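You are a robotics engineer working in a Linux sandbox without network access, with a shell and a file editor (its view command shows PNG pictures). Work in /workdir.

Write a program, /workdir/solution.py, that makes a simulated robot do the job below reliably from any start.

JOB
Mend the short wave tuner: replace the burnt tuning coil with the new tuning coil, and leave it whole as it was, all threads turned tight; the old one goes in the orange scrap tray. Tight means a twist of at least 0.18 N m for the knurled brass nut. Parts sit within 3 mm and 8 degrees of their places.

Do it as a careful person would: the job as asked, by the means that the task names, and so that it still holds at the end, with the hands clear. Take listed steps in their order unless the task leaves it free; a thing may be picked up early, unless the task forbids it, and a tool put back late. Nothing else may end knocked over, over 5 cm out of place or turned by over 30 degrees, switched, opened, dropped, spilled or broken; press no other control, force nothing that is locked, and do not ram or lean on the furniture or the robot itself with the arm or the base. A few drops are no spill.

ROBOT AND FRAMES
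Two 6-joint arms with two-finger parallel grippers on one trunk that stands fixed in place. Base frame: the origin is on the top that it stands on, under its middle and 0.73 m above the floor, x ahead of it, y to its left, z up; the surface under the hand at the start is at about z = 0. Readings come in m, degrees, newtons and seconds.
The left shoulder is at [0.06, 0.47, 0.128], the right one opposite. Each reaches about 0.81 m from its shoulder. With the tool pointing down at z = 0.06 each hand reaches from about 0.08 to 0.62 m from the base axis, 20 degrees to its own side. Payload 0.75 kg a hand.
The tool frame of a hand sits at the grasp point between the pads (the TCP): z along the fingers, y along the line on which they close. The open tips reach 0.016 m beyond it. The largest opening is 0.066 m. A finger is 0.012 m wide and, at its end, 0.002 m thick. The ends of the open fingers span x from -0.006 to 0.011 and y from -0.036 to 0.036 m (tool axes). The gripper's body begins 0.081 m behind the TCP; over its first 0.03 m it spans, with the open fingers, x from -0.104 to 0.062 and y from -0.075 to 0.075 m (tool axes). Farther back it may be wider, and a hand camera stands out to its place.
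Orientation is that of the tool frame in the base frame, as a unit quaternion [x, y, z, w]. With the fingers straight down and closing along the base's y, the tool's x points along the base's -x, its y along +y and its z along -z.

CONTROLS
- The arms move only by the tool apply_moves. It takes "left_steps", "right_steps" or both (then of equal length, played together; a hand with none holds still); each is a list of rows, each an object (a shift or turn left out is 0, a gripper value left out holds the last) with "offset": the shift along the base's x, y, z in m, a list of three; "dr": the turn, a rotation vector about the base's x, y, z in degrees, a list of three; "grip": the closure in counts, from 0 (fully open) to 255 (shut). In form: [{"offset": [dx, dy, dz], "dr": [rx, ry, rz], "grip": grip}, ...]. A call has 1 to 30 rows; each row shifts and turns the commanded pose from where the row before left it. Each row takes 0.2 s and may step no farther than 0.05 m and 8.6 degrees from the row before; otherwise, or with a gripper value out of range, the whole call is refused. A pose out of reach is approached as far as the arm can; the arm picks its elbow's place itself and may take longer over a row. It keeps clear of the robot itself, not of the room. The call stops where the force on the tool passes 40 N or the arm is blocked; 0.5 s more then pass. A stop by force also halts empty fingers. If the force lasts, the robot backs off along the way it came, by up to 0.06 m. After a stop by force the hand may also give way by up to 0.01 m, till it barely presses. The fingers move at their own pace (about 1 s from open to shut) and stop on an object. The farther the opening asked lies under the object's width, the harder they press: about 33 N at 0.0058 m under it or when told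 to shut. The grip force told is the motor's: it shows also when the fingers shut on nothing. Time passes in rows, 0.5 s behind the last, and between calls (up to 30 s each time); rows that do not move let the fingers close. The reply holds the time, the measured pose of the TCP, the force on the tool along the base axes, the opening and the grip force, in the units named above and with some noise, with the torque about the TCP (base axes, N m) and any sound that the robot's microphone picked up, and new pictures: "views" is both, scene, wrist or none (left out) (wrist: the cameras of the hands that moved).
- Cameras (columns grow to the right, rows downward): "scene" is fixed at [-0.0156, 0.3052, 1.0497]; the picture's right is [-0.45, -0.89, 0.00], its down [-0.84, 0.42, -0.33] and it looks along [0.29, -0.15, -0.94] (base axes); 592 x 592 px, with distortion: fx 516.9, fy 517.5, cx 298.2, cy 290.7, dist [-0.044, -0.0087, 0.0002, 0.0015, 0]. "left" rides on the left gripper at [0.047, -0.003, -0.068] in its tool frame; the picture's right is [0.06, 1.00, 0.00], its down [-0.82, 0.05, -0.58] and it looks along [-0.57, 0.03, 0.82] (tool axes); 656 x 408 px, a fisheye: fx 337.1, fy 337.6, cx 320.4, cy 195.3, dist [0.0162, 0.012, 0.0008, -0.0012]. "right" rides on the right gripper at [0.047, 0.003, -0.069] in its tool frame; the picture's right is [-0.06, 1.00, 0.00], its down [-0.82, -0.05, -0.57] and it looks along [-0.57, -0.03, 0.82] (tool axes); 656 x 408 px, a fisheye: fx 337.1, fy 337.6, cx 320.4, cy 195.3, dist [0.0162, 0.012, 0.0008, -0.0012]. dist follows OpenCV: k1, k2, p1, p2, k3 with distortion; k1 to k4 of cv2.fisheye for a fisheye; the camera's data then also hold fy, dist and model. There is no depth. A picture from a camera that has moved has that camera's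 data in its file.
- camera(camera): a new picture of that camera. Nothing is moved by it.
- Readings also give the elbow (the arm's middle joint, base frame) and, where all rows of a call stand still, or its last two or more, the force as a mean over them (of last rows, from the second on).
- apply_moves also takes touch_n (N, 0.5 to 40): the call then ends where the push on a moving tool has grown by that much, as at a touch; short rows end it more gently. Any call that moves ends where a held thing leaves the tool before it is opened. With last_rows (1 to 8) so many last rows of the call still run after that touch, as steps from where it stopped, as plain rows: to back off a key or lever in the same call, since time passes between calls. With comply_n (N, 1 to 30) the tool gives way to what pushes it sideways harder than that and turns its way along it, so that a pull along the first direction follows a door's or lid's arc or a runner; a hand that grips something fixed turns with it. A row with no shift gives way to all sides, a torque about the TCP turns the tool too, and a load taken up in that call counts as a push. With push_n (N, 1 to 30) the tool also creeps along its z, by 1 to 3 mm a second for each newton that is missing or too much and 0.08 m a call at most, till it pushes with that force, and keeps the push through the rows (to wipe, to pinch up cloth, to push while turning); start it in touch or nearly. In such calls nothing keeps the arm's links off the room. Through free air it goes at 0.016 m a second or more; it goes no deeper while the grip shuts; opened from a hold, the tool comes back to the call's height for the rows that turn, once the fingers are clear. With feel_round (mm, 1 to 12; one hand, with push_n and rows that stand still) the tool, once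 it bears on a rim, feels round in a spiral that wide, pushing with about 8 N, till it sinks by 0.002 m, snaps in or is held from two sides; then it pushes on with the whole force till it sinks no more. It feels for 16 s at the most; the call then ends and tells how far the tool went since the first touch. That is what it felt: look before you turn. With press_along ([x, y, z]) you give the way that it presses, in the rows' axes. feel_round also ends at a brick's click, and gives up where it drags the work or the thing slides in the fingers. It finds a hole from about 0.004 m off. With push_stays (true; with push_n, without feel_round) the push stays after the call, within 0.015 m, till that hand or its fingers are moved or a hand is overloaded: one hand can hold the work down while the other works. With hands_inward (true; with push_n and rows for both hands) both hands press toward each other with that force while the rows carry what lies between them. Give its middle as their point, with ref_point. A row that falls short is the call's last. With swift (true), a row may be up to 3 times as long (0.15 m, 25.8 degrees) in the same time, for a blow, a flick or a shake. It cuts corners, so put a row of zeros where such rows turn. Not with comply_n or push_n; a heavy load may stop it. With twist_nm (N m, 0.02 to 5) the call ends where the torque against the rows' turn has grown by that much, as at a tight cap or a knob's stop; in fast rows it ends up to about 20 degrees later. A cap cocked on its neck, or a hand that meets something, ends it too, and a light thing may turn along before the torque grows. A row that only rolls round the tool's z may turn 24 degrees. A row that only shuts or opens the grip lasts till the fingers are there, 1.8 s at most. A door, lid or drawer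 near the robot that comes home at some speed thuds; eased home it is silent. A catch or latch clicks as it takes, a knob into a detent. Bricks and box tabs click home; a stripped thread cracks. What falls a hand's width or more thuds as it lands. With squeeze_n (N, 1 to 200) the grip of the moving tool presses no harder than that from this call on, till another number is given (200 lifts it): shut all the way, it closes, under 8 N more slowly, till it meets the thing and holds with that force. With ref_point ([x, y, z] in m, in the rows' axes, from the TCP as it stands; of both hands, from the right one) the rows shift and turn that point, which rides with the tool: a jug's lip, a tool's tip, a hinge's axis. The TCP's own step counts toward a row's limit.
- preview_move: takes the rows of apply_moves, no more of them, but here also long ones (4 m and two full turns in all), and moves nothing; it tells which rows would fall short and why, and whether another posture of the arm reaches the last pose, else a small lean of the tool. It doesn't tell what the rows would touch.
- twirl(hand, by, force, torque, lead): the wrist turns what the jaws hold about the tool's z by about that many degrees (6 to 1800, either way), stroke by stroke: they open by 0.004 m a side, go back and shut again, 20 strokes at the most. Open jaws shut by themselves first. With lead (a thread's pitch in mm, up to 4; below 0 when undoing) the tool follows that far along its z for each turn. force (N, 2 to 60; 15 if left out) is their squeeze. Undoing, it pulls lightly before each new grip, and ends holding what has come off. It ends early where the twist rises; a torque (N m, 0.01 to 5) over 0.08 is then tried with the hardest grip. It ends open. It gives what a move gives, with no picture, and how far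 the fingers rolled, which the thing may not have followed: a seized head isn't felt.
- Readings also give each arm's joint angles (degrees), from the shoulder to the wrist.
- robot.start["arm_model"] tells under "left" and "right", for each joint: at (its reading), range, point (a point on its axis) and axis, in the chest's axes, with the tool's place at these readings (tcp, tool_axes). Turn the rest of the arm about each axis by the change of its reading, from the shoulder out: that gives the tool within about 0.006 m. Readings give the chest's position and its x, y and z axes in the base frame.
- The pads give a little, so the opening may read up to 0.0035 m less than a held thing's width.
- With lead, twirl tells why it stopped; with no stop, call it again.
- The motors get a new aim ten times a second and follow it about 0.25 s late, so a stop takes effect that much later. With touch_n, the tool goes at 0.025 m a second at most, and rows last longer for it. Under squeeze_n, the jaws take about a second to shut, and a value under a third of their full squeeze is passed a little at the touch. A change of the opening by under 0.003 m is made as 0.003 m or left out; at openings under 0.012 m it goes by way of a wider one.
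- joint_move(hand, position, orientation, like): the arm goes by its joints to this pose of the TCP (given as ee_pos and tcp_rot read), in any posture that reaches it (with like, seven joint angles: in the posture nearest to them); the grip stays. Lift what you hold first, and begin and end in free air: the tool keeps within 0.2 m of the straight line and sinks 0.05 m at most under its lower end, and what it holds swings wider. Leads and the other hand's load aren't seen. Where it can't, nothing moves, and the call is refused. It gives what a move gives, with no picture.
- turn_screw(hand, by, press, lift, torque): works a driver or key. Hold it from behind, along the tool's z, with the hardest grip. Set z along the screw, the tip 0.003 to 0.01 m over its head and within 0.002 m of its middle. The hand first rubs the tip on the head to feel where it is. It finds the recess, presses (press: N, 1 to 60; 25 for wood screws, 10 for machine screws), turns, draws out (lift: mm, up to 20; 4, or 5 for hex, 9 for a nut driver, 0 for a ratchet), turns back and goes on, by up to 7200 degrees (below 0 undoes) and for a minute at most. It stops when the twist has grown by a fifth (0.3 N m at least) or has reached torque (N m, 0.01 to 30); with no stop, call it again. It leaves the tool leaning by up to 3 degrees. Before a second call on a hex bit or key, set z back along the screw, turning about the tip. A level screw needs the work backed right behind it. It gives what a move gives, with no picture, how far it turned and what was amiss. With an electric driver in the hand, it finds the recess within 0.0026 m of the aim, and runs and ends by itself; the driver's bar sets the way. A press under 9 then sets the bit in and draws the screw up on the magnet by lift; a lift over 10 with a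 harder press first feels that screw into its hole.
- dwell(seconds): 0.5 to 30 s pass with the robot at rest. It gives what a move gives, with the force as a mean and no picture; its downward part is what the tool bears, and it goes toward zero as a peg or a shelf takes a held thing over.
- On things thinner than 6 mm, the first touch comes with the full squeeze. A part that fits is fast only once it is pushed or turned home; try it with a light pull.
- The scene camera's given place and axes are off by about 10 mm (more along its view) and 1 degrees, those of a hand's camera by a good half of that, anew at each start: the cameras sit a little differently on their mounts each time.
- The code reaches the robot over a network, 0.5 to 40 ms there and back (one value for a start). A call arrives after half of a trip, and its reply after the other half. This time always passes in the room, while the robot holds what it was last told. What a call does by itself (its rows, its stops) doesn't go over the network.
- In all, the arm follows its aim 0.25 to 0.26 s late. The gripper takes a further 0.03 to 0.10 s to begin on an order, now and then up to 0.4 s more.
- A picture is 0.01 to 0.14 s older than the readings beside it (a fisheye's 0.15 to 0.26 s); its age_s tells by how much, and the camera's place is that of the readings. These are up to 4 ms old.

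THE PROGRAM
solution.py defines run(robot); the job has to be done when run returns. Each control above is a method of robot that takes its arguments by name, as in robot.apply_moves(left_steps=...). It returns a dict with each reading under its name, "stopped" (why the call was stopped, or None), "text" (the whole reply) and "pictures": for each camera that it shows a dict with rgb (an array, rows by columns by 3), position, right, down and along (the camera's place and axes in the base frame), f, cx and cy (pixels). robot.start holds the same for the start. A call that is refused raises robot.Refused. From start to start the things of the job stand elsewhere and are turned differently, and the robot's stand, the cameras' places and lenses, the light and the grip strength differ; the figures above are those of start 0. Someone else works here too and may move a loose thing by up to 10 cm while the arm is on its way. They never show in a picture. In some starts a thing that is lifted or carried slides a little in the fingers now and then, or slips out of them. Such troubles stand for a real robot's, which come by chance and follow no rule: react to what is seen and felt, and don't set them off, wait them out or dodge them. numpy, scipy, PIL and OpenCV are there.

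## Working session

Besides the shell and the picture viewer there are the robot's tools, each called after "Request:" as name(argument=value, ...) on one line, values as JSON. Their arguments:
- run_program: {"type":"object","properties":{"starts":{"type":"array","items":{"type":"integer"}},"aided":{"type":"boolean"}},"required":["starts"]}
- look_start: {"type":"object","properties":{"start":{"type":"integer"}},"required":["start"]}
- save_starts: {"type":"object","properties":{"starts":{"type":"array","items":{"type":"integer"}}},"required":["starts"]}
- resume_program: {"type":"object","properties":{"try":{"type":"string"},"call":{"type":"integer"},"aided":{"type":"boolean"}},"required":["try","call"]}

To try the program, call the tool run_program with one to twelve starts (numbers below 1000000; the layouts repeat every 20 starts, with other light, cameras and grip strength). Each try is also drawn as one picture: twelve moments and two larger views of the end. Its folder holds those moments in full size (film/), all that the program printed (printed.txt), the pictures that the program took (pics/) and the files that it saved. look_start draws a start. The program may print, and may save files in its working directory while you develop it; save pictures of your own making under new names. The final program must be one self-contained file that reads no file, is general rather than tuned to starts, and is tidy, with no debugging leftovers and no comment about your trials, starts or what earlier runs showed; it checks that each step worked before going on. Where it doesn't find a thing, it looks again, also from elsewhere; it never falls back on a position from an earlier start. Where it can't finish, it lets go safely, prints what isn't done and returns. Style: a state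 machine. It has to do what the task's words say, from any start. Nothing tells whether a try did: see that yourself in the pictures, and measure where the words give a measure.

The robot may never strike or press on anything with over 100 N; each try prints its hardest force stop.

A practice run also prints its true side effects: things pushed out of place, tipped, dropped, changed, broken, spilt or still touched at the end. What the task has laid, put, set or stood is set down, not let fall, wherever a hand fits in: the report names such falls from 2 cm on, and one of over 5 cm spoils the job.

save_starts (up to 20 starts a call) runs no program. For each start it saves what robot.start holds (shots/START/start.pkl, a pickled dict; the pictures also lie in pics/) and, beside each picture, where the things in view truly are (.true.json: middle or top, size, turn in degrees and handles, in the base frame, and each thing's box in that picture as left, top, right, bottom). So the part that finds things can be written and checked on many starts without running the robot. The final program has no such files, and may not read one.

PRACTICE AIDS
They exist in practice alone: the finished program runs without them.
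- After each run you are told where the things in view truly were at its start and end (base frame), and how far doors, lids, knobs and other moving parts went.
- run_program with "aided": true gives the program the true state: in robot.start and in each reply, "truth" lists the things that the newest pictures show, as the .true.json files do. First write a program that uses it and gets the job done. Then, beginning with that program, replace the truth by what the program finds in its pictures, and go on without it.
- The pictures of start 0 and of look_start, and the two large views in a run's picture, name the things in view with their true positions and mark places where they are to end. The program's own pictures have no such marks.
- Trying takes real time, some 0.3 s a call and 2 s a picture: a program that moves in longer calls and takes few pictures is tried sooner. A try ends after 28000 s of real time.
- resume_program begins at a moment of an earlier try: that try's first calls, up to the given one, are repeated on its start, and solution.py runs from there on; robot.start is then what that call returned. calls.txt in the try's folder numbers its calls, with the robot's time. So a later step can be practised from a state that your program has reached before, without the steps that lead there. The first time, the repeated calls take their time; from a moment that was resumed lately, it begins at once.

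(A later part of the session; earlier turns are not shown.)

```bash
cd /workdir/dev; F='settle\|exert\|roll\|view\|coil stand\|burnt coil\|scrap tray'; grep -h "see nut" ../runs/031_start63/log.txt | awk '{split($4,a,"/"); if (a[2]<0.62) print}' | cut -c1-100; echo; ./L 031_start61 148 200 150 | grep -v "$F" | cut -c1-170; echo; ./L 031_start61 300 345 150 | grep -v "$F" | cut -c1-170; echo; ./L 031_start61 470 500 150 | grep -v "$F" | cut -c1-150
```

```text
 180   see nut 29/0.41 [ 162.4 -119.8   13.2]  err [ 5.4  2.1 -0.3] tilt 1/0
 183   see nut 41/0.59 [ 162.4 -119.1   13.2]  err [ 5.3  2.8 -0.3] tilt 1/0
 187   see nut 25/0.35 None  
 420   see nut 44/0.60 [ 162.5 -119.5   13.5]  err [5.6 2.3 0. ] tilt 2/0
 424   see nut 10/0.14 None  
 429   see nut 38/0.52 [ 162.3 -119.    13.5]  err [ 5.5  2.8 -0. ] tilt 2/0

 148   see nut 63/0.90 [164.6 144.   13.2]  err [ 2.6  0.1 -0.3] tilt 1/0
 151   see nut 64/0.88 [164.7 144.   13.4]  err [ 2.6  0.2 -0.1] tilt 2/0
 151 plan nut ('left', -40, array([76.4, 37.2, 86.3, -6.5, 98.8, -8.6]))
 151 MISCHIEF nut
 155   see nut 47/0.67 [164.8 145.7  13.2]  err [ 2.7  1.7 -0.3] tilt 1/0
 159 gripped l w 25.1 up 1.3 tw 0.06 load [-183.2   84.8   13.2]
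 162   feel 7.0 True 3 l w 25.1 up -0.6 tw 0.08 load [-183.1   83.3   20.3]
 165   hold True 4 44/0.85 change [-1.3  0.   1.9 -0.1  0.4 -0.1] err [ 2.1  1.1 -2.2] tilt 2/0
 166 PRINT Trouble in taking off the can: the nut has left the fingers
 166 STATE recover
 167 !! ['stopped in row 1 (left hand): the held thing left the tool; the commanded pose is now the measured one']
 167 PRINT Trouble in getting the hands free and finding what is lost: the right hand did not get where it had to go
 167 STATE recover
 169   reset aim [ 0.3  0.1 -0.4 -0.   0.2  0. ]
 173   see nut 0/0.00 None  
 176   see nut 0/0.00 None  
 179   see nut 72/1.00 [ 83.8 209.7  13.2]  err [ 2.8  0.8 -0.3] tilt 1/0
 179 STATE take_off_can
 182   see can 95/0.69 [347.3  59.  127.9] rod err [ 2.3 -1.1 -0.1] tilt 0/0
 182 plan can ('left', 0, array([54.3, 30.8, 67.2,  1.5, 83.5, -2.5]))
 185   see can 92/0.72 [347.7  59.6 128.4] rod err [ 2.6 -0.5  0.4] tilt 0/0
 191 gripped l w 52.6 up 1.3 tw 0.01 load [ -0.3   1.  128.4]
 197   feel 7.0 True 6 l w 52.4 up -0.6 tw -0.06 load [  0.3   1.7 136.8]
 200   hold True 4 94/0.91 change [-1.1 -0.  -0.2 -0.5  1.5  0. ] err [2.8 0.3 1.5] tilt 2/2

 302   see new coil 131/0.84 [324.6 439.1  26. ]  err [3.  0.6 0. ] tilt 90/90
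 308 gripped l w 31.5 up 1.6 tw -0.01 load [-25.3 378.9  26.6]
 310   feel 7.0 True 2 l w 31.5 up -2.2 tw -0.01 load [-23.8 379.9  33.8]
 313   hold True 4 86/0.71 change [ 0.2  0.1  0.6 -0.  -0.1 -0. ] err [ 2.2  0.6 -0.3] tilt 91/90
 316   hold True 4 94/0.78 change [ 0.2 -0.1  0.4  0.1 -0.2  0.2] err [ 2.7  1.3 -0.2] tilt 2/2
 316 PRINT Trouble in putting the new coil on the rod: the tuner is not where it was
 316 STATE recover
 320   hold True 4 98/0.81 change [-0.  -0.  -0.1 -0.1  0.5 -0.1] err [3.2 1.7 0.8] tilt 88/88
 321 !! ['stopped in row 6 (left hand): the held thing left the tool; the commanded pose is now the measured one']
 321 PRINT Trouble in getting the hands free and finding what is lost: the new coil has left the fingers
 321 STATE recover
 324   reset aim [ 0.7  0.4 -0.8 -0.3 -0.1  0.9]
 327   see new coil 125/0.91 [404. 300.  26.]  err [3.1 0.4 0. ] tilt 90/90
 327 STATE lay_on_new_coil
 330   see new coil 123/0.90 [404.2 300.   26. ]  err [3.4 0.4 0.1] tilt 90/90
 330 plan new coil ('left', -62, array([ 24.9,   6.8, 128. ,   7.5,  18.5,  -6. ]))
 334   see new coil 128/0.83 [403.4 301.2  26.2]  err [2.5 1.5 0.1] tilt 90/90
 338 gripped l w 31.4 up 0.4 tw 0.01 load [ 54.1 240.8  25.6]
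 342   feel 7.0 True 4 l w 31.4 up -0.8 tw -0.04 load [ 55.9 240.8  32.6]
 345   hold True 4 84/0.71 change [-0.3 -0.1 -0.  -0.1  0.8 -0.1] err [3.  0.9 0.5] tilt 90/90

 470 gripped l w 23.6 up -0.1 tw -0.09 load [-264.   152.8   13. ]
 474   feel 7.0 True 4 l w 23.6 up -1.6 tw 0.02 load [-263.   148.9   20.1]
 477   hold True 4 43/0.84 change [-1.   0.1  0.3  0.   3.7  0. ] err [ 2.7  2.1 -1. ] tilt 3/1
 480   hold True 4 45/0.88 change [ 0.6 -0.1 -1.   0.  -0.2  0. ] err [ 2.9  2.4 -1.3] tilt 90/93
 483   feel -8.7 False 2 l w 23.6 up 6.9 tw 0.03 load [-115.7  121.4   21.8]
 483 lowered -0.8 l w 23.6 up 6.9 tw 0.03 load [-115.7  121.4   21.8]
 490   see nut 56/0.95 [230.7 178.9  23.6]  err [1.1 1.1 1.4] tilt 88/90
 493   see nut 72/1.00 [233.5 179.2  22.6]  err [4.  1.4 0.7] tilt 91/90
 493 plan nut None
 493 plan nut None
 493 MISCHIEF nut
 493 PRINT Trouble in putting the nut on the rod: no hand can take the nut where it is
 493 STATE recover
 493 STATE lay_on_nut
 497   see nut 52/0.91 [231.1 178.7  23.7]  err [1.6 0.9 1.6] tilt 89/90
 500   see nut 73/1.00 [233.5 179.1  22.6]  err [4.  1.4 0.6] tilt 90/90
 500 plan nut ('left', -55, array([ 78.5,   8.4, 129.1, -47.5,  51. , 118.7]))
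```

```bash
cd /workdir/dev; ls; wc -l p*.py; ./L 031_start61 311 319 220
```

```text
L
base0.py
base1.py
build.sh
debug.py
ed.py
fit_finger.py
fit_tuner.py
kin.py
lib.py
mont.py
old_p4.txt
p1_geometry.py
p2_arm.py
p3_vision.py
p4_things.py
p5_survey.py
p6_room.py
p7_bench.py
p8_hands.py
p9_job.py
plot.py
t_a.py
t_aim.py
t_aim2.py
t_all.py
t_b.py
t_cap.py
t_chain.py
t_coil.py
t_dims.py
t_dims2.py
t_dims3.py
t_ends.py
t_false.py
t_fing.py
t_fing2.py
t_hold.py
t_log.py
t_lost.py
t_map.py
t_miss.py
t_plan.py
t_reg.py
t_replay.py
t_sag.py
t_search.py
t_see.py
t_settle.py
t_show.py
t_stiff.py
t_survey.py
t_tau.py
t_weak.py
vis0.py
x1.py
x2.py
x3.py
x4.py
x5.py
x6.py
x7.py
x8.py
x9.py
x_common.py
   119 p1_geometry.py
   315 p2_arm.py
   274 p3_vision.py
   319 p4_things.py
   105 p5_survey.py
    92 p6_room.py
   246 p7_bench.py
   355 p8_hands.py
   346 p9_job.py
    13 plot.py
  2184 total
 313   hold True 4 86/0.71 change [ 0.2  0.1  0.6 -0.  -0.1 -0. ] err [ 2.2  0.6 -0.3] tilt 91/90
 316   hold True 4 94/0.78 change [ 0.2 -0.1  0.4  0.1 -0.2  0.2] err [ 2.7  1.3 -0.2] tilt 2/2
 316   tuner False 7 51/0.26 rod moved in view [0. 0. 0.] err [3.  0.9 0. ] tilt 0/0
 316 PRINT Trouble in putting the new coil on the rod: the tuner is not where it was
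 316 STATE recover
```

```bash
cd /workdir/dev; cat p4_things.py
```

```text
# ---------------------------------------------------------------- the things

# The tuner's frame has its origin under the rod, at the height of the base frame.
BOARD_TOP, TRAY_FLOOR, DECK, ROD_TOP = 0.010, 0.014, 0.056, 0.141
ROD_RADIUS, BORE = 2.9 * MM, 3.66 * MM
CAPACITOR = np.array([[-0.025, 0.08, DECK], [0.035, 0.12, 0.094]])


def is_board(colour):
    return blueness(colour) > 0.1


def is_case(colour):
    return (np.abs(blueness(colour) - 0.03) < 0.045) & (np.abs(brightness(colour) - 0.45) < 0.22)


def is_brass(colour):
    return (blueness(colour) < np.where(brightness(colour) > 0.85, -0.025, -0.08)) & (greenness(colour) > 0.022)


def is_orange(colour):
    return (blueness(colour) < -0.22) & (greenness(colour) < -0.01)


def is_wood(colour):
    return (np.abs(blueness(colour) + 0.17) < 0.1) & (np.abs(greenness(colour) - 0.005) < 0.022)


def is_pale(colour):
    return (np.abs(blueness(colour)) < 0.075) & (brightness(colour) > 0.5)


def is_burnt(colour):
    return (brightness(colour) < 0.33 + 0.2 * (blueness(colour) < -0.03)) & (np.abs(blueness(colour) + 0.06) < 0.11)


def is_metal(colour):
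    return (np.abs(blueness(colour) - 0.02) < 0.09) & (brightness(colour) > 0.33)


def is_grey(colour):
    return (np.abs(blueness(colour) - 0.01) < 0.09) & (brightness(colour) > 0.24)


def ends(colour):
    """The test for an edge at which a colour ends."""
    return lambda inside, outside: colour(inside) & ~colour(outside)


def meets(colour, other):
    return lambda inside, outside: colour(inside) & other(outside)


def either(test, other):
    return lambda inside, outside: test(inside, outside) | other(inside, outside)


def pale_edge(inside, outside):
    return is_pale(inside) & (norm(inside - outside) > 0.16)


def grey_edge(inside, outside):
    return is_grey(inside) & ((norm(inside - outside) > 0.16) | is_board(outside))


def mirror_edge(inside, outside):
    return (is_grey(inside) | is_board(inside)) & (norm(inside - outside) > 0.07)


def glare_edge(inside, outside):
    return (brightness(inside) > 0.85) & (brightness(outside) < brightness(inside) - 0.15)


def mouth_edge(inside, outside):
    return (brightness(inside) < 0.36) & (brightness(outside) > brightness(inside) + 0.1)


def winding_edge(inside, outside):
    return (blueness(inside) < -0.06) & (blueness(outside) > blueness(inside) + 0.12)


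def pit_edge(inside, outside):
    return brightness(outside) < 0.7 * brightness(inside)


def hole_edge(inside, outside):
    return is_metal(inside) & (pit_edge(inside, outside) | is_brass(outside) | is_board(outside))


def dark_edge(inside, outside):
    return (brightness(inside) < 0.33) & (brightness(outside) > brightness(inside) + 0.12)


def fingers(width):
    def outline(eye):
        edges = []
        for side in (1, -1):
            corners = finger_outline(width, side)
            for a, b in zip(corners, corners[1:]):
                edges.append(segment(a + 0.07 * (b - a), b - 0.07 * (b - a), a + b - 2 * corners.mean(0),
                                     dark_edge, 1.5 * MM))
        return edges
    return outline


def thread_edge(inside, outside):
    return is_brass(inside) & (norm(inside - outside) > 0.07)


def faces(eye, z, way):
    """Whether the eye looks on to an end face at height z that is turned `way`, up or down."""
    return way * (eye[2] - z) > 0.25 * norm(eye)


def bore(radius, z, test, count=20):
    rim = ring(radius, z, test, count)
    return rim._replace(outward=-rim.outward)


def holes(eye, height, radius=BORE, test=hole_edge):
    """The rim of a part's bore, in whichever end face the eye looks on."""
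    return [bore(radius, z, test) for z, way in ((0.0, 1), (-height, -1)) if faces(eye, z, way)]


class Block:
    """A box that stands on the board."""

    def __init__(self, name, colour, low, high, rounding, test):
        self.name, self.colour, self.rounding, self.test = name, colour, rounding, test
        self.low, self.high = np.array(low), np.array(high)
        self.size = min(self.high[:2] - self.low[:2]) / 2
        self.doubt = spread([self.size / 5, self.size / 5, 3 * MM], [1 * DEG, 1 * DEG, 8 * DEG])

    def outline(self, eye):
        return box_outline(eye, self.low, self.high, self.rounding, self.test)

    def solid(self, pose):
        return Box(pose, self.low, self.high)

    def middle(self, pose):
        return pose @ ((self.low + self.high) / 2)

    def rests(self, view, pixel, ground):
        """The poses in which the thing would show at `pixel`."""
        middle = view.at_height(pixel, self.high[2]) - Z * self.high[2]
        centred = Pose((self.low + self.high) * [-0.5, -0.5, 0])
        return [upright(middle, yaw) @ centred for yaw in np.arange(-90, 270, 12) * DEG]


class Part:
    """A round part; its frame lies in the middle of its top face, with z out of that face.

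    The rod enters its bore at the depth `mouth`.  Laid on the rod, its top comes
    to the height `loose`, and pressed or screwed down to the height `home`.
    """

    pins, squeeze = 0.0, 200
    doubt = spread([4 * MM, 4 * MM, 2.5 * MM], [1.5 * DEG, 1.5 * DEG, 8 * DEG])

    def __init__(self):
        self.size = self.radius
        self.length = self.height + self.pins

    def held_outline(self, eye):
        return self.outline(eye)

    def solid(self, pose):
        return Cylinder(pose, self.radius, -self.length, 0)

    def surface(self, pose):
        """Points all over the part."""
        depths = np.linspace(0, self.length, 2 + int(self.length / 0.02))
        return pose @ np.vstack([ring(r, -depth, None, count).points for depth in depths
                                 for r, count in ((self.radius, 16), (self.radius / 2, 4))])

    def grasp(self, tilt, beyond):
        """The tool's pose in the part's frame, with the grip point `beyond` the tool's centre."""
        return pointing(-Z * self.grip_depth, 0.0, tilt) @ Pose(-Z * beyond)

    def standing(self, place):
        return Pose(place + Z * self.length)

    def middle(self, pose):
        return pose @ (-Z * self.length / 2)

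    def flipped(self, pose):
        return pose @ Pose(-Z * self.height, turn(Y * np.pi))

    def lying(self, place, way, lean=0.0):
        """The part on its side over `place`, with its top towards the heading `way` and raised by `lean`."""
        middle = place + Z * (self.radius * np.cos(lean) + self.length / 2 * abs(np.sin(lean)))
        return Pose(middle, turn(Z * way) @ turn(Y * (np.pi / 2 - lean))) @ Pose(Z * self.length / 2)

    def rests(self, view, pixel, ground):
        """The poses in which the part would show at `pixel`."""
        top, side = (view.at_height(pixel, ground + rise) - Z * rise for rise in (self.length, self.radius))
        return ([self.standing(top), Pose(top, turn(Y * np.pi))]
                + [self.lying(side, way) for way in np.arange(0, 360, 15) * DEG])


class Nut(Part):
    name, colour = "nut", staticmethod(is_brass)
    radius, height, grip_depth, beyonds = 12.6 * MM, 13 * MM, 5 * MM, (12 * MM, 15 * MM)
    mouth, home, loose = 13 * MM, ROD_TOP, ROD_TOP + 5.5 * MM
    head, collar = 9.8 * MM, 8.6 * MM

    def flipped(self, pose):
        return pose @ Pose(-Z * self.head, turn(Y * np.pi))

    def held_outline(self, eye):
        return [edges._replace(test=either(edges.test, glare_edge)) for edges in self.outline(eye)]

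    def outline(self, eye):
        """A knurled head on a narrower collar.  Seen from the side, its faces mirror the board and lose their colour."""
        head, collar, test = self.head, self.collar, ends(is_brass)
        if abs(eye[2] + head / 2) < 0.37 * norm(eye):
            rim = seam(eye, self.radius, -head, -Z, test)
            return [seam(eye, self.radius, 0, Z, test), only(rim, np.abs(rim.points @ unit(cross(Z, eye))) > collar),
                    seam(eye, collar, -self.height, -Z, test), *flanks(eye, self.radius, -head, 0, test)]
        edges = cylinder_outline(eye, self.radius, -head, 0, test)
        if eye[2] < 0:
            edges.append(ring(collar, -self.height, meets(is_brass, is_brass), 32))
        return edges + holes(eye, self.height, 3.2 * MM, thread_edge)


class Can(Part):
    name, colour = "can", staticmethod(is_pale)
    radius, height, grip_depth, beyonds = 26.05 * MM, 72 * MM, 20 * MM, (7 * MM,)
    mouth, home, loose, squeeze = 2 * MM, 0.128, 0.128, 14

    def held_outline(self, eye):
        return self.outline(eye, mirror_edge)

    def outline(self, eye, test=grey_edge):
        edges = cylinder_outline(eye, self.radius, -self.height, 0, test, 5 * MM)
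        if faces(eye, 0.0, 1):
            edges[0] = ring(self.radius, 0, either(test, meets(is_board, is_pale)), 64)
        if faces(eye, -self.height, -1):
            edges[1] = ring(self.radius - 0.5 * MM, -self.height, either(mouth_edge, grey_edge), 64)
        if norm(eye) < 0.32 and (faces(eye, 0.0, 1) or norm(eye[:2]) < -0.27 * eye[2]):
            edges.append(bore(BORE, 0.0 if eye[2] > 0 else -2 * MM, hole_edge, 30))
        return edges


class Coil(Part):
    radius, height, grip_depth, beyonds = 16 * MM, 52 * MM, 19 * MM, (7 * MM, 11 * MM, 14 * MM)
    mouth, home, loose, pins = 52 * MM, 0.118, 0.126, 8 * MM


class NewCoil(Coil):
    name, colour = "new coil", staticmethod(is_orange)

    def outline(self, eye):
        first, last, joint = -12 * MM, -44 * MM, meets(is_grey, is_orange)
        return (cylinder_outline(eye, self.radius, -self.height, 0, grey_edge)[:2] + holes(eye, self.height)
                + flanks(eye, self.radius, first, 0, grey_edge) + flanks(eye, self.radius, -self.height, last, grey_edge)
                + flanks(eye, self.radius + 0.3 * MM, last, first, winding_edge)
                + [seam(eye, self.radius, first, -Z, joint), seam(eye, self.radius, last, Z, joint)])


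class BurntCoil(Coil):
    name, colour = "burnt coil", staticmethod(is_burnt)

    def held_outline(self, eye):
        return self.outline(eye, either(ends(is_burnt), dark_edge)) + holes(eye, self.height, test=pit_edge)

    def outline(self, eye, test=ends(is_burnt)):
        return cylinder_outline(eye, self.radius, -self.height, 0, test)


NUT, CAN, NEW, BURNT = Nut(), Can(), NewCoil(), BurntCoil()
TUNER = Block("tuner", is_case, (-0.06, -0.055, 0.016), (0.06, 0.135, DECK), 4 * MM, meets(is_case, is_board))
TRAY = Block("scrap tray", is_orange, (-0.05, -0.065, BOARD_TOP), (0.05, 0.065, 0.04), 4 * MM, ends(is_orange))
STAND = Block("coil stand", is_wood, (-0.025, -0.025, BOARD_TOP), (0.025, 0.025, 0.02), 0.5 * MM, ends(is_wood))


def rod_outline(eye, low):
    """The rod from its chamfered tip down to the height `low`."""
    high = ROD_TOP - 1.8 * MM
    return (flanks(eye, ROD_RADIUS, low, high, ends(is_brass), max(0.8 * MM, (high - low) / 20))
            + [half_ring(eye, 1.9 * MM, ROD_TOP, ends(is_brass), False, 20)])


def stripe_heading(view, pose):
    """The heading of the red stripe on a coil's top face, which lies over its pins; or None."""
    angles, radii = np.arange(0, 360) * DEG, np.linspace(6, 13, 8) * MM
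    flat = radii[:, None] * np.stack([np.cos(angles), np.sin(angles), 0 * angles], 1)[:, None]
    pixels = view.project(upright(pose.p) @ flat)
    colours = view.colours(pixels)
    redness = np.where(view.shows(pixels) & ~is_brass(colours), -greenness(colours) - blueness(colours) / 3, np.nan)
    redness = np.nan_to_num(redness - np.nanmedian(redness)).mean(1)
    profile = gaussian_filter1d(redness[:180] + redness[180:], 3, mode="wrap")
    weights = np.maximum(profile - profile.max() / 2, 0)
    return np.angle(weights @ np.exp(2j * angles[:180])) / 2 if profile.max() > 0.04 else None


def patches(view, thing):
    """Pixels in the middle of patches that have the thing's colour, those of about its size first."""
    mask = thing.colour(cv2.blur(view.image, (3, 3))).astype(np.uint8)
    mask = cv2.morphologyEx(mask, cv2.MORPH_CLOSE, np.ones((5, 5), np.uint8)) * (view.hidden == 0)
    depth = cv2.distanceTransform(np.pad(mask, 1), cv2.DIST_L2, 5)[1:-1, 1:-1]
    peaks = (depth > 2.5) & (depth == cv2.dilate(depth, np.ones((15, 15), np.uint8)))
    pixels = np.argwhere(peaks)[:, ::-1].astype(float)
    places = view.at_height(pixels, 0.03)
    sizes = depth[peaks] * norm(places - view.pose.p) / view.focal[0] / thing.size
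    chosen = []
    for k in np.argsort(np.abs(sizes - 0.9)):
        apart = all(norm(places[k] - places[other]) > 1.3 * thing.size for other in chosen)
        if apart and 0.25 < sizes[k] < 2.2 and norm(places[k] - view.pose.p) < 0.6:
            chosen.append(k)
    return pixels[chosen]


def search(view, thing, outline, guesses, doubt, possible=bool):
    """The best fit of a thing at or near one of the guessed poses, which may be far off."""
    step = max(2.5 * MM, thing.size / 6)
    return best_fit(view, outline, guesses, grid(X * step, Y * step, int(thing.size / step)), step, doubt, possible)
```

```bash
cd /workdir/dev; cat p1_geometry.py p2_arm.py
```

```text
"""Mend the short wave tuner: change its burnt tuning coil for the new one.

The hand cameras measure everything against the tuner itself, which also tells
how far each arm truly is from its readings.  A state machine then takes off
the nut, the can and the burnt coil, and puts on the new coil, the can and the
nut.  Lengths are in metres, angles in radians unless a name says otherwise.
"""
from collections import namedtuple
from functools import partial
from itertools import islice, product

import cv2
import numpy as np
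from scipy.linalg import block_diag
from scipy.ndimage import gaussian_filter1d
from scipy.spatial.distance import cdist
from scipy.spatial.transform import Rotation

MM = 0.001
DEG = np.pi / 180
X, Y, Z = np.eye(3)


class Trouble(Exception):
    """A step did not work out."""


# ---------------------------------------------------------------- geometry

def turn(vector):
    return cv2.Rodrigues(np.asarray(vector, float))[0]


def turn_of(matrix):
    return Rotation.from_matrix(matrix).as_rotvec()


def norm(v):
    return np.linalg.norm(v, axis=-1)


def unit(v):
    return v / np.maximum(norm(v), 1e-12)[..., None]


def cross(a, b):
    return a[..., [1, 2, 0]] * b[..., [2, 0, 1]] - a[..., [2, 0, 1]] * b[..., [1, 2, 0]]


def heading(v):
    return np.arctan2(v[1], v[0])


def level(angle):
    return np.array([np.cos(angle), np.sin(angle), 0.0])


def wrap(angle, period=2 * np.pi):
    return (angle + period / 2) % period - period / 2


def swing(a, b):
    """The shortest turn that takes direction a to direction b."""
    axis = cross(a, b)
    return turn(unit(axis) * np.arctan2(norm(axis), a @ b))


class Pose:
    """A place and a turn; pose @ other chains poses or carries points."""

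    def __init__(self, p=(0, 0, 0), R=np.eye(3)):
        self.p, self.R = np.array(p, float), R

    def __matmul__(self, other):
        if isinstance(other, Pose):
            return Pose(self.p + self.R @ other.p, self.R @ other.R)
        return np.asarray(other) @ self.R.T + self.p

    def __add__(self, shift):
        return Pose(self.p + shift, self.R)

    def __sub__(self, shift):
        return Pose(self.p - shift, self.R)

    def change_from(self, other):
        return np.r_[self.p - other.p, turn_of(self.R @ other.R.T)]

    def moved(self, change):
        return Pose(self.p + change[:3], turn(change[3:]) @ self.R)

    def inv(self):
        return Pose(-self.R.T @ self.p, self.R.T)

    @property
    def axis(self):
        return self.R[:, 2]


def upright(p, yaw=0.0):
    return Pose(p, turn(Z * yaw))


def pointing(p, yaw, lean=0.0):
    """A tool pose, fingers down, whose camera looks to `yaw`; `lean` lifts the tips that way."""
    return Pose(p, turn(Z * yaw) @ turn(-Y * lean) @ np.diag([-1.0, 1.0, -1.0]))


def lever(arm):
    """How a small shift and turn about one point read at another point, `arm` away."""
    matrix = np.eye(6)
    matrix[:3, 3:] = cross(np.eye(3), arm).T
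    return matrix


def spread(shift, angle):
    """Covariance of a pose from its standard deviations."""
    return np.diag(np.r_[np.broadcast_to(shift, 3), np.broadcast_to(angle, 3)] ** 2)


# ---------------------------------------------------------------- the arms

JOINTS = [0, 1, 3, 4, 5, 6]
SHOULDER, WRIST, ALL_JOINTS = 1, [3, 4, 5], [0, 1, 2, 3, 4, 5]
OPENING, LIGHT_PUSH, LIGHT_PULL = 0.066, 4.5, 7.0
STIFFNESS = np.array([43.0, 265.0, 227.0, 10.0, 37.0, 10.4])
FRICTION_BAND = np.array([0.27, 0.6, 0.39, 0.15, 0.15, 0.35]) * DEG
# Joint zeros, shift of the arm's foot, give of shoulder and elbow, camera shift and turn.
ERROR_SIZES = np.r_[np.array([1.2, 1.0, 1.2, 3.0, 2.0, 3.0]) * DEG, [4 * MM] * 3, [0.005] * 2,
                    4 * MM, 4 * MM, 7 * MM, [0.4 * DEG] * 3]


class Arm:
    """Kinematics of one arm, with the errors of its readings as far as they are known.

    `q` holds the joint readings and `aim` the commanded joints.  They differ by
    the arm's droop and by a slack that friction keeps within `band` of `bias`.
    """

    def __init__(self, name, start):
        model, chest = start["arm_model"][name], np.array(start["chest position"])
        self.name = name
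        self.zero = np.array(model["at"])[JOINTS] * DEG
        self.limits = np.array(model["range"])[JOINTS] * DEG
        self.points = np.array(model["point"])[JOINTS] + chest
        self.axes = unit(np.array(model["axis"])[JOINTS])
        self.tcp = Pose(model["tcp"] + chest, Rotation.from_matrix(np.transpose(model["tool_axes"])).as_matrix())
        self.shoulder = self.points[1]
        self.side = np.sign(self.shoulder[1])
        self.clockwise = np.sign(self.axes[5] @ self.tcp.axis)
        self.errors = np.zeros(len(ERROR_SIZES))
        self.bias, self.band = np.zeros(6), FRICTION_BAND.copy()
        self.held, self.knows_aim = None, True
        self.read(start)
        self.given_mount = self.chain(self.q)[0].inv() @ camera_pose(start["pictures"][name])
        self.aim = self.q + self.droop(self.q)
        aimed, _, axes = self.chain(self.aim)
        off_plumb = pointing(aimed.p, 0.0).change_from(aimed)[3:]
        if norm(off_plumb) < 2 * DEG:
            self.aim += self.band * (np.linalg.pinv(axes.T * self.band) @ off_plumb)

    @property
    def rolled(self):
        return self.clockwise * self.q[5]

    def spans(self, part):
        return abs(self.width - 2 * part.radius + 1 * MM) < 4 * MM

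    def check_hold(self):
        if self.held and not self.spans(self.held.part):
            raise Trouble(f"the {self.held.part.name} has left the fingers")

    def read(self, reply):
        key = self.name + "_"
        pose = Pose(reply[key + "ee_pos"], Rotation.from_quat(reply[key + "tcp_rot"]).as_matrix())
        coarse = np.array(reply[key + "joint angles"])[JOINTS] * DEG
        at, joints, axes = self.chain(coarse)
        weights = np.r_[[1 / (0.1 * MM)] * 3, [1 / (0.05 * DEG)] * 3]
        rows = self.jacobian(at.p, joints, axes) * weights[:, None]
        self.q = coarse + np.linalg.solve(rows.T @ rows + np.eye(6) / (0.04 * DEG) ** 2,
                                          rows.T @ (weights * pose.change_from(at)))
        self.width = reply[key + "gripper_width"]
        wrench, by_shoulder = np.r_[reply[key + "wrist_force"], reply[key + "ft_torque"]], rows[:, SHOULDER] / weights
        self.upthrust = wrench @ by_shoulder / by_shoulder[2]
        self.twist = -wrench[3:] @ pose.axis

    def chain(self, q):
        """The tool's pose as read at joint angles q, with each joint's place and axis."""
        R, t, joints, axes = np.eye(3), np.zeros(3), [], []
        for point, axis, angle in zip(self.points, self.axes, q - self.zero):
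            joints.append(R @ point + t)
            axes.append(R @ axis)
            R = R @ turn(axis * angle)
            t = joints[-1] - R @ point
        return Pose(t, R) @ self.tcp, np.array(joints), np.array(axes)

    @staticmethod
    def jacobian(point, joints, axes):
        return np.vstack([cross(axes, point - joints).T, axes.T])

    def true_chain(self, q):
        angles = q + self.errors[:6]
        angles[1:3] += self.errors[9:11] * (q - self.zero)[1:3]
        pose, joints, axes = self.chain(angles)
        return pose + self.errors[6:9], joints + self.errors[6:9], axes

    @property
    def tool(self):
        return self.true_chain(self.q)[0]

    @property
    def mount(self):
        return self.given_mount.moved(self.errors[11:])

    @property
    def slack(self):
        return self.aim - self.q - self.droop(self.q) - self.bias

    def droop(self, q):
        """How far the command has to lead the joints to carry the arm's own weight."""
        tool, joints, axes = self.chain(q)
        torques = np.zeros(6)
        for count, point, weight in ((2, joints[2], 8.2), (3, joints[4], 6.5), (6, tool @ (-0.1 * Z), 1.2)):
            torques[:count] += weight * cross(axes, point - joints)[:count, 2]
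        return torques / STIFFNESS

    def strain(self, force, point=np.zeros(3)):
        """How far the command has to lead the joints for the tool's `point` to exert `force`."""
        tool, joints, axes = self.chain(self.q)
        return self.jacobian(tool @ point, joints, axes)[:3].T @ force / STIFFNESS

    def learn(self, way):
        """Takes the friction's bias and band from the end of a free move, in which the joints last went `way`."""
        surprise = np.clip(self.slack - way * self.band, -0.6 * DEG, 0.6 * DEG) * np.abs(way)
        self.bias = self.bias + 0.35 * surprise
        self.band = np.clip(self.band + 0.15 * way * surprise, 0.5 * FRICTION_BAND, 2.5 * FRICTION_BAND)

    def sensitivity(self, q, point):
        """How each error moves a pose at `point` that rides with the camera."""
        tool, joints, axes = self.true_chain(q)
        by_joint = self.jacobian(point, joints, axes)
        by_mount = lever(point - tool @ self.mount.p) @ np.kron(np.eye(2), tool.R)
        return np.hstack([by_joint, np.eye(6)[:, :3], (by_joint * (q - self.zero))[:, 1:3], by_mount])

    def solve(self, pose, seed, chain=None):
        """Joint readings near `seed` that truly put the tool at `pose`, or None."""
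        q = seed.copy()
        for _ in range(15):
            at, joints, axes = (chain or self.true_chain)(q)
            miss = pose.change_from(at)
            if np.abs(miss).max() < 2e-5:
                return q
            rows = self.jacobian(at.p, joints, axes)
            step = np.linalg.solve(rows.T @ rows + 1e-5 * np.eye(6), rows.T @ miss)
            q += step * min(1, 0.5 / np.abs(step).max())
        return None

    def posture(self, pose):
        """Joint readings for `pose` with the elbow up and a positive wrist bend, or None."""
        wrist = pose @ (self.tcp.inv() @ self.points[4])
        if norm(wrist - self.shoulder) > norm(np.diff(self.points[[1, 2, 4]], axis=0)).sum() - 2 * MM:
            return None
        swung = wrap(heading(wrist - self.shoulder) - heading(self.points[4] - self.shoulder))
        q = np.array([self.zero[0] + swung * self.axes[0, 2], 0, 90 * DEG, 0, 90 * DEG, 0])
        for _ in range(5):
            _, joints, axes = self.true_chain(q)
            step = np.linalg.lstsq(self.jacobian(joints[4], joints, axes)[:3, :3], wrist - joints[4], rcond=None)[0]
            q[:3] += step * min(1, 0.6 / max(np.abs(step).max(), 1e-9))
        at, _, axes = self.true_chain(q)
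        q[3] = np.arctan2(cross(at.axis, pose.axis) @ axes[3], at.axis @ pose.axis)
        q[4] = np.arccos(np.clip(axes[3] @ pose.axis, -1, 1))
        at, _, axes = self.true_chain(q)
        q[5] = turn_of(swing(pose.axis, at.axis) @ pose.R @ at.R.T) @ axes[5]
        q = self.solve(pose, q)
        if q is not None:
            q[[3, 5]] = wrap(q[[3, 5]])
        return q

    def postures(self, poses):
        """Postures for a row of nearby poses, up to the first that is out of reach."""
        found = [self.posture(poses[0])]
        for pose in poses[1:]:
            if self.ease(found[-1]) > 0:
                found.append(self.solve(pose, found[-1]))
        return found

    def ease(self, q):
        """How far posture q is from joint limits, a stretched or folded elbow and a straight wrist."""
        if q is None:
            return -np.inf
        return min((q - self.limits[:, 0]).min(), (self.limits[:, 1] - q).min(),
                   (q[2] - 12 * DEG) / 2, 153 * DEG - q[2], q[4] - 10 * DEG, 130 * DEG - abs(q[3]))

    def line(self, goal, q):
        """Postures along the straight line from posture q to the true pose `goal`, or None."""
        here = self.true_chain(q)[0]
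        change = goal.change_from(here)
        count = int(max(norm(change[:3]) / 0.012, norm(change[3:]) / (5 * DEG))) + 1
        path = []
        for k in range(1, count + 1):
            q = self.solve(here.moved(change * k / count), q)
            if q is None or (q < self.limits[:, 0]).any() or (q > self.limits[:, 1]).any():
                return None
            path.append(q)
        return path


class Robot:
    """The robot's calls, with moves in true places and the joints' friction allowed for."""

    def __init__(self, link):
        self.link = link
        self.left, self.right = Arm("left", link.start), Arm("right", link.start)
        self.arms = (self.left, self.right)
        self.at_rest, self.heard = True, ""

    def other(self, arm):
        return self.right if arm is self.left else self.left

    def call(self, name, **arguments):
        reply = getattr(self.link, name)(**arguments)
        if "left_ee_pos" in reply:
            for arm in self.arms:
                arm.read(reply)
        self.at_rest, self.heard = name in ("dwell", "camera"), str(reply.get("heard"))
        return reply

    def picture(self, arm):
        if not self.at_rest:
            self.call("dwell", seconds=0.6)
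        arm.check_hold()
        return self.call("camera", camera=arm.name)["pictures"][arm.name]

    def grip(self, arm, width, squeeze=200):
        counts = int(round(255 * (1 - np.clip(width / OPENING, 0, 1))))
        self.call("apply_moves", **{arm.name + "_steps": [{"grip": counts}]}, squeeze_n=squeeze)

    def command(self, arm, aims):
        """Plays one row for each commanded posture; tells whether all of them ran."""
        poses = [arm.chain(q)[0] for q in [arm.aim] + list(aims)]
        rows = [b.change_from(a) for a, b in zip(poses, poses[1:])]
        steps = [{"offset": row[:3].tolist(), "dr": (row[3:] / DEG).tolist()} for row in rows]
        replies = (self.call("apply_moves", **{arm.name + "_steps": steps[first:first + 30]})
                   for first in range(0, len(steps), 30))
        done = not any(reply["stopped"] or "out of reach" in reply["text"] for reply in replies)
        arm.aim = aims[-1] if done else arm.q + 0.7 * arm.droop(arm.q)
        arm.knows_aim &= done
        arm.check_hold()
        return done

    def reset_aim(self, arm):
        """Makes the commanded pose exactly what it is taken to be, which a stop leaves in doubt."""
        pose, arm.knows_aim = arm.chain(arm.aim)[0], True
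        self.call("joint_move", hand=arm.name, position=pose.p.tolist(), like=np.insert(arm.aim / DEG, 2, 0).tolist(),
                  orientation=Rotation.from_matrix(pose.R).as_quat().tolist())

    def shift_aim(self, arm, change, rows):
        return self.command(arm, np.linspace(arm.aim, arm.aim + change, rows + 1)[1:])

    def follow(self, arm, path, pace=0.03, free=True):
        """Goes through the postures of `path`, at about `pace` metres a row."""
        slack, aims = arm.slack, [arm.aim]
        for last, q in zip([arm.q] + list(path), path):
            way = np.sign(q - last) * (np.abs(q - last) > 0.02 * DEG)
            slack = np.where(way, way * arm.band, np.clip(slack, -arm.band / 2, arm.band / 2))
            aims.append(q + arm.droop(q) + arm.bias + slack)
        aims = np.array(aims)
        poses = [arm.chain(q)[0] for q in aims]
        changes = np.array([b.change_from(a) for a, b in zip(poses, poses[1:])])
        costs = np.max([norm(changes[:, :3]) / pace, norm(changes[:, 3:]) / min(7 * DEG, 5 * pace),
                        np.abs(np.diff(aims, axis=0)).max(1) / (7 * DEG)], axis=0)
        marks = np.r_[0, np.cumsum(costs + 1e-9)]
        speeds = np.r_[0.5, np.ones(int(np.ceil(marks[-1]))), 0.4]
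        stops = np.cumsum(speeds) / speeds.sum() * marks[-1]
        done = self.command(arm, np.transpose([np.interp(stops, marks, column) for column in aims.T]))
        if done and free:
            arm.learn(way)
        return done

    def go(self, arm, goal, pace=0.02, free=True):
        path = arm.line(goal, arm.q)
        if path is None or not self.follow(arm, path, pace, free):
            raise Trouble(f"the {arm.name} hand did not get where it had to go")

    def settle(self, arm, goal, across, height, angle, point=np.zeros(3)):
        """Corrects the pose at the tool's `point`, by the light wrist joints where they suffice.

        The joints stick and slip, so the tolerances are widened as the attempts go on.
        """
        tolerance = np.array([across, across, height, angle, angle, angle])
        for leeway in np.r_[np.ones(3), np.linspace(1, 3, 10)]:
            tool, joints, axes = arm.true_chain(arm.q)
            miss = np.r_[goal @ point - tool @ point, goal.change_from(tool)[3:]] / tolerance
            if max(norm(miss[:2]), np.abs(miss[2:]).max()) < leeway:
                return
            rows = arm.jacobian(tool @ point, joints, axes) / tolerance[:, None]
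            for chosen in (WRIST, [0] + WRIST, [0, 2] + WRIST, ALL_JOINTS):
                step = np.zeros(6)
                step[chosen] = np.linalg.lstsq(rows[:, chosen], miss, rcond=None)[0]
                if np.abs(miss - rows @ step).max() < 0.75:
                    break
            self.follow(arm, [arm.q + step])

    def exert(self, arm, force, point=np.zeros(3), rows=4):
        """Leans the command so that the tool, where it is, exerts about `force`."""
        strain = arm.strain(force, point)
        friction = arm.band * np.clip(strain / (0.3 * arm.band), -1, 1)
        return self.shift_aim(arm, strain + friction - arm.slack, rows)

    def feel(self, arm, rise, point=np.zeros(3)):
        """Lightly raises or lowers the tool's `point`; tells whether nothing held it back.

        Only the shoulder moves, so that no sticking joint can send the point astray.
        """
        way, goal, moved = np.sign(rise), (arm.tool @ point)[2] + rise, np.inf
        for _ in range(8 + int(abs(rise) / (2 * MM))):
            tool, joints, axes = arm.true_chain(arm.q)
            left = way * (goal - (tool @ point)[2])
            rate = way * arm.jacobian(tool @ point, joints, axes)[2, SHOULDER]
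            lead = np.sign(rate) * arm.slack[SHOULDER] - arm.band[SHOULDER]
            if left < 0.7 * MM:
                return True
            if moved < 1 * MM and not -LIGHT_PULL < arm.upthrust < LIGHT_PUSH and way * arm.upthrust < 0:
                break
            step = min(left + 0.5 * MM, 2 * MM) / rate + np.sign(rate) * max(0, -lead) * 0.7
            if not self.shift_aim(arm, np.eye(6)[SHOULDER] * step, 3):
                break
            moved = norm(arm.tool @ point - tool @ point)
        return False

    def roll(self, arm, angle, step=20 * DEG):
        """Turns the tool clockwise about its own axis, by the last joint alone."""
        return self.shift_aim(arm, np.eye(6)[5] * arm.clockwise * angle, int(abs(angle) / step) + 1)
```

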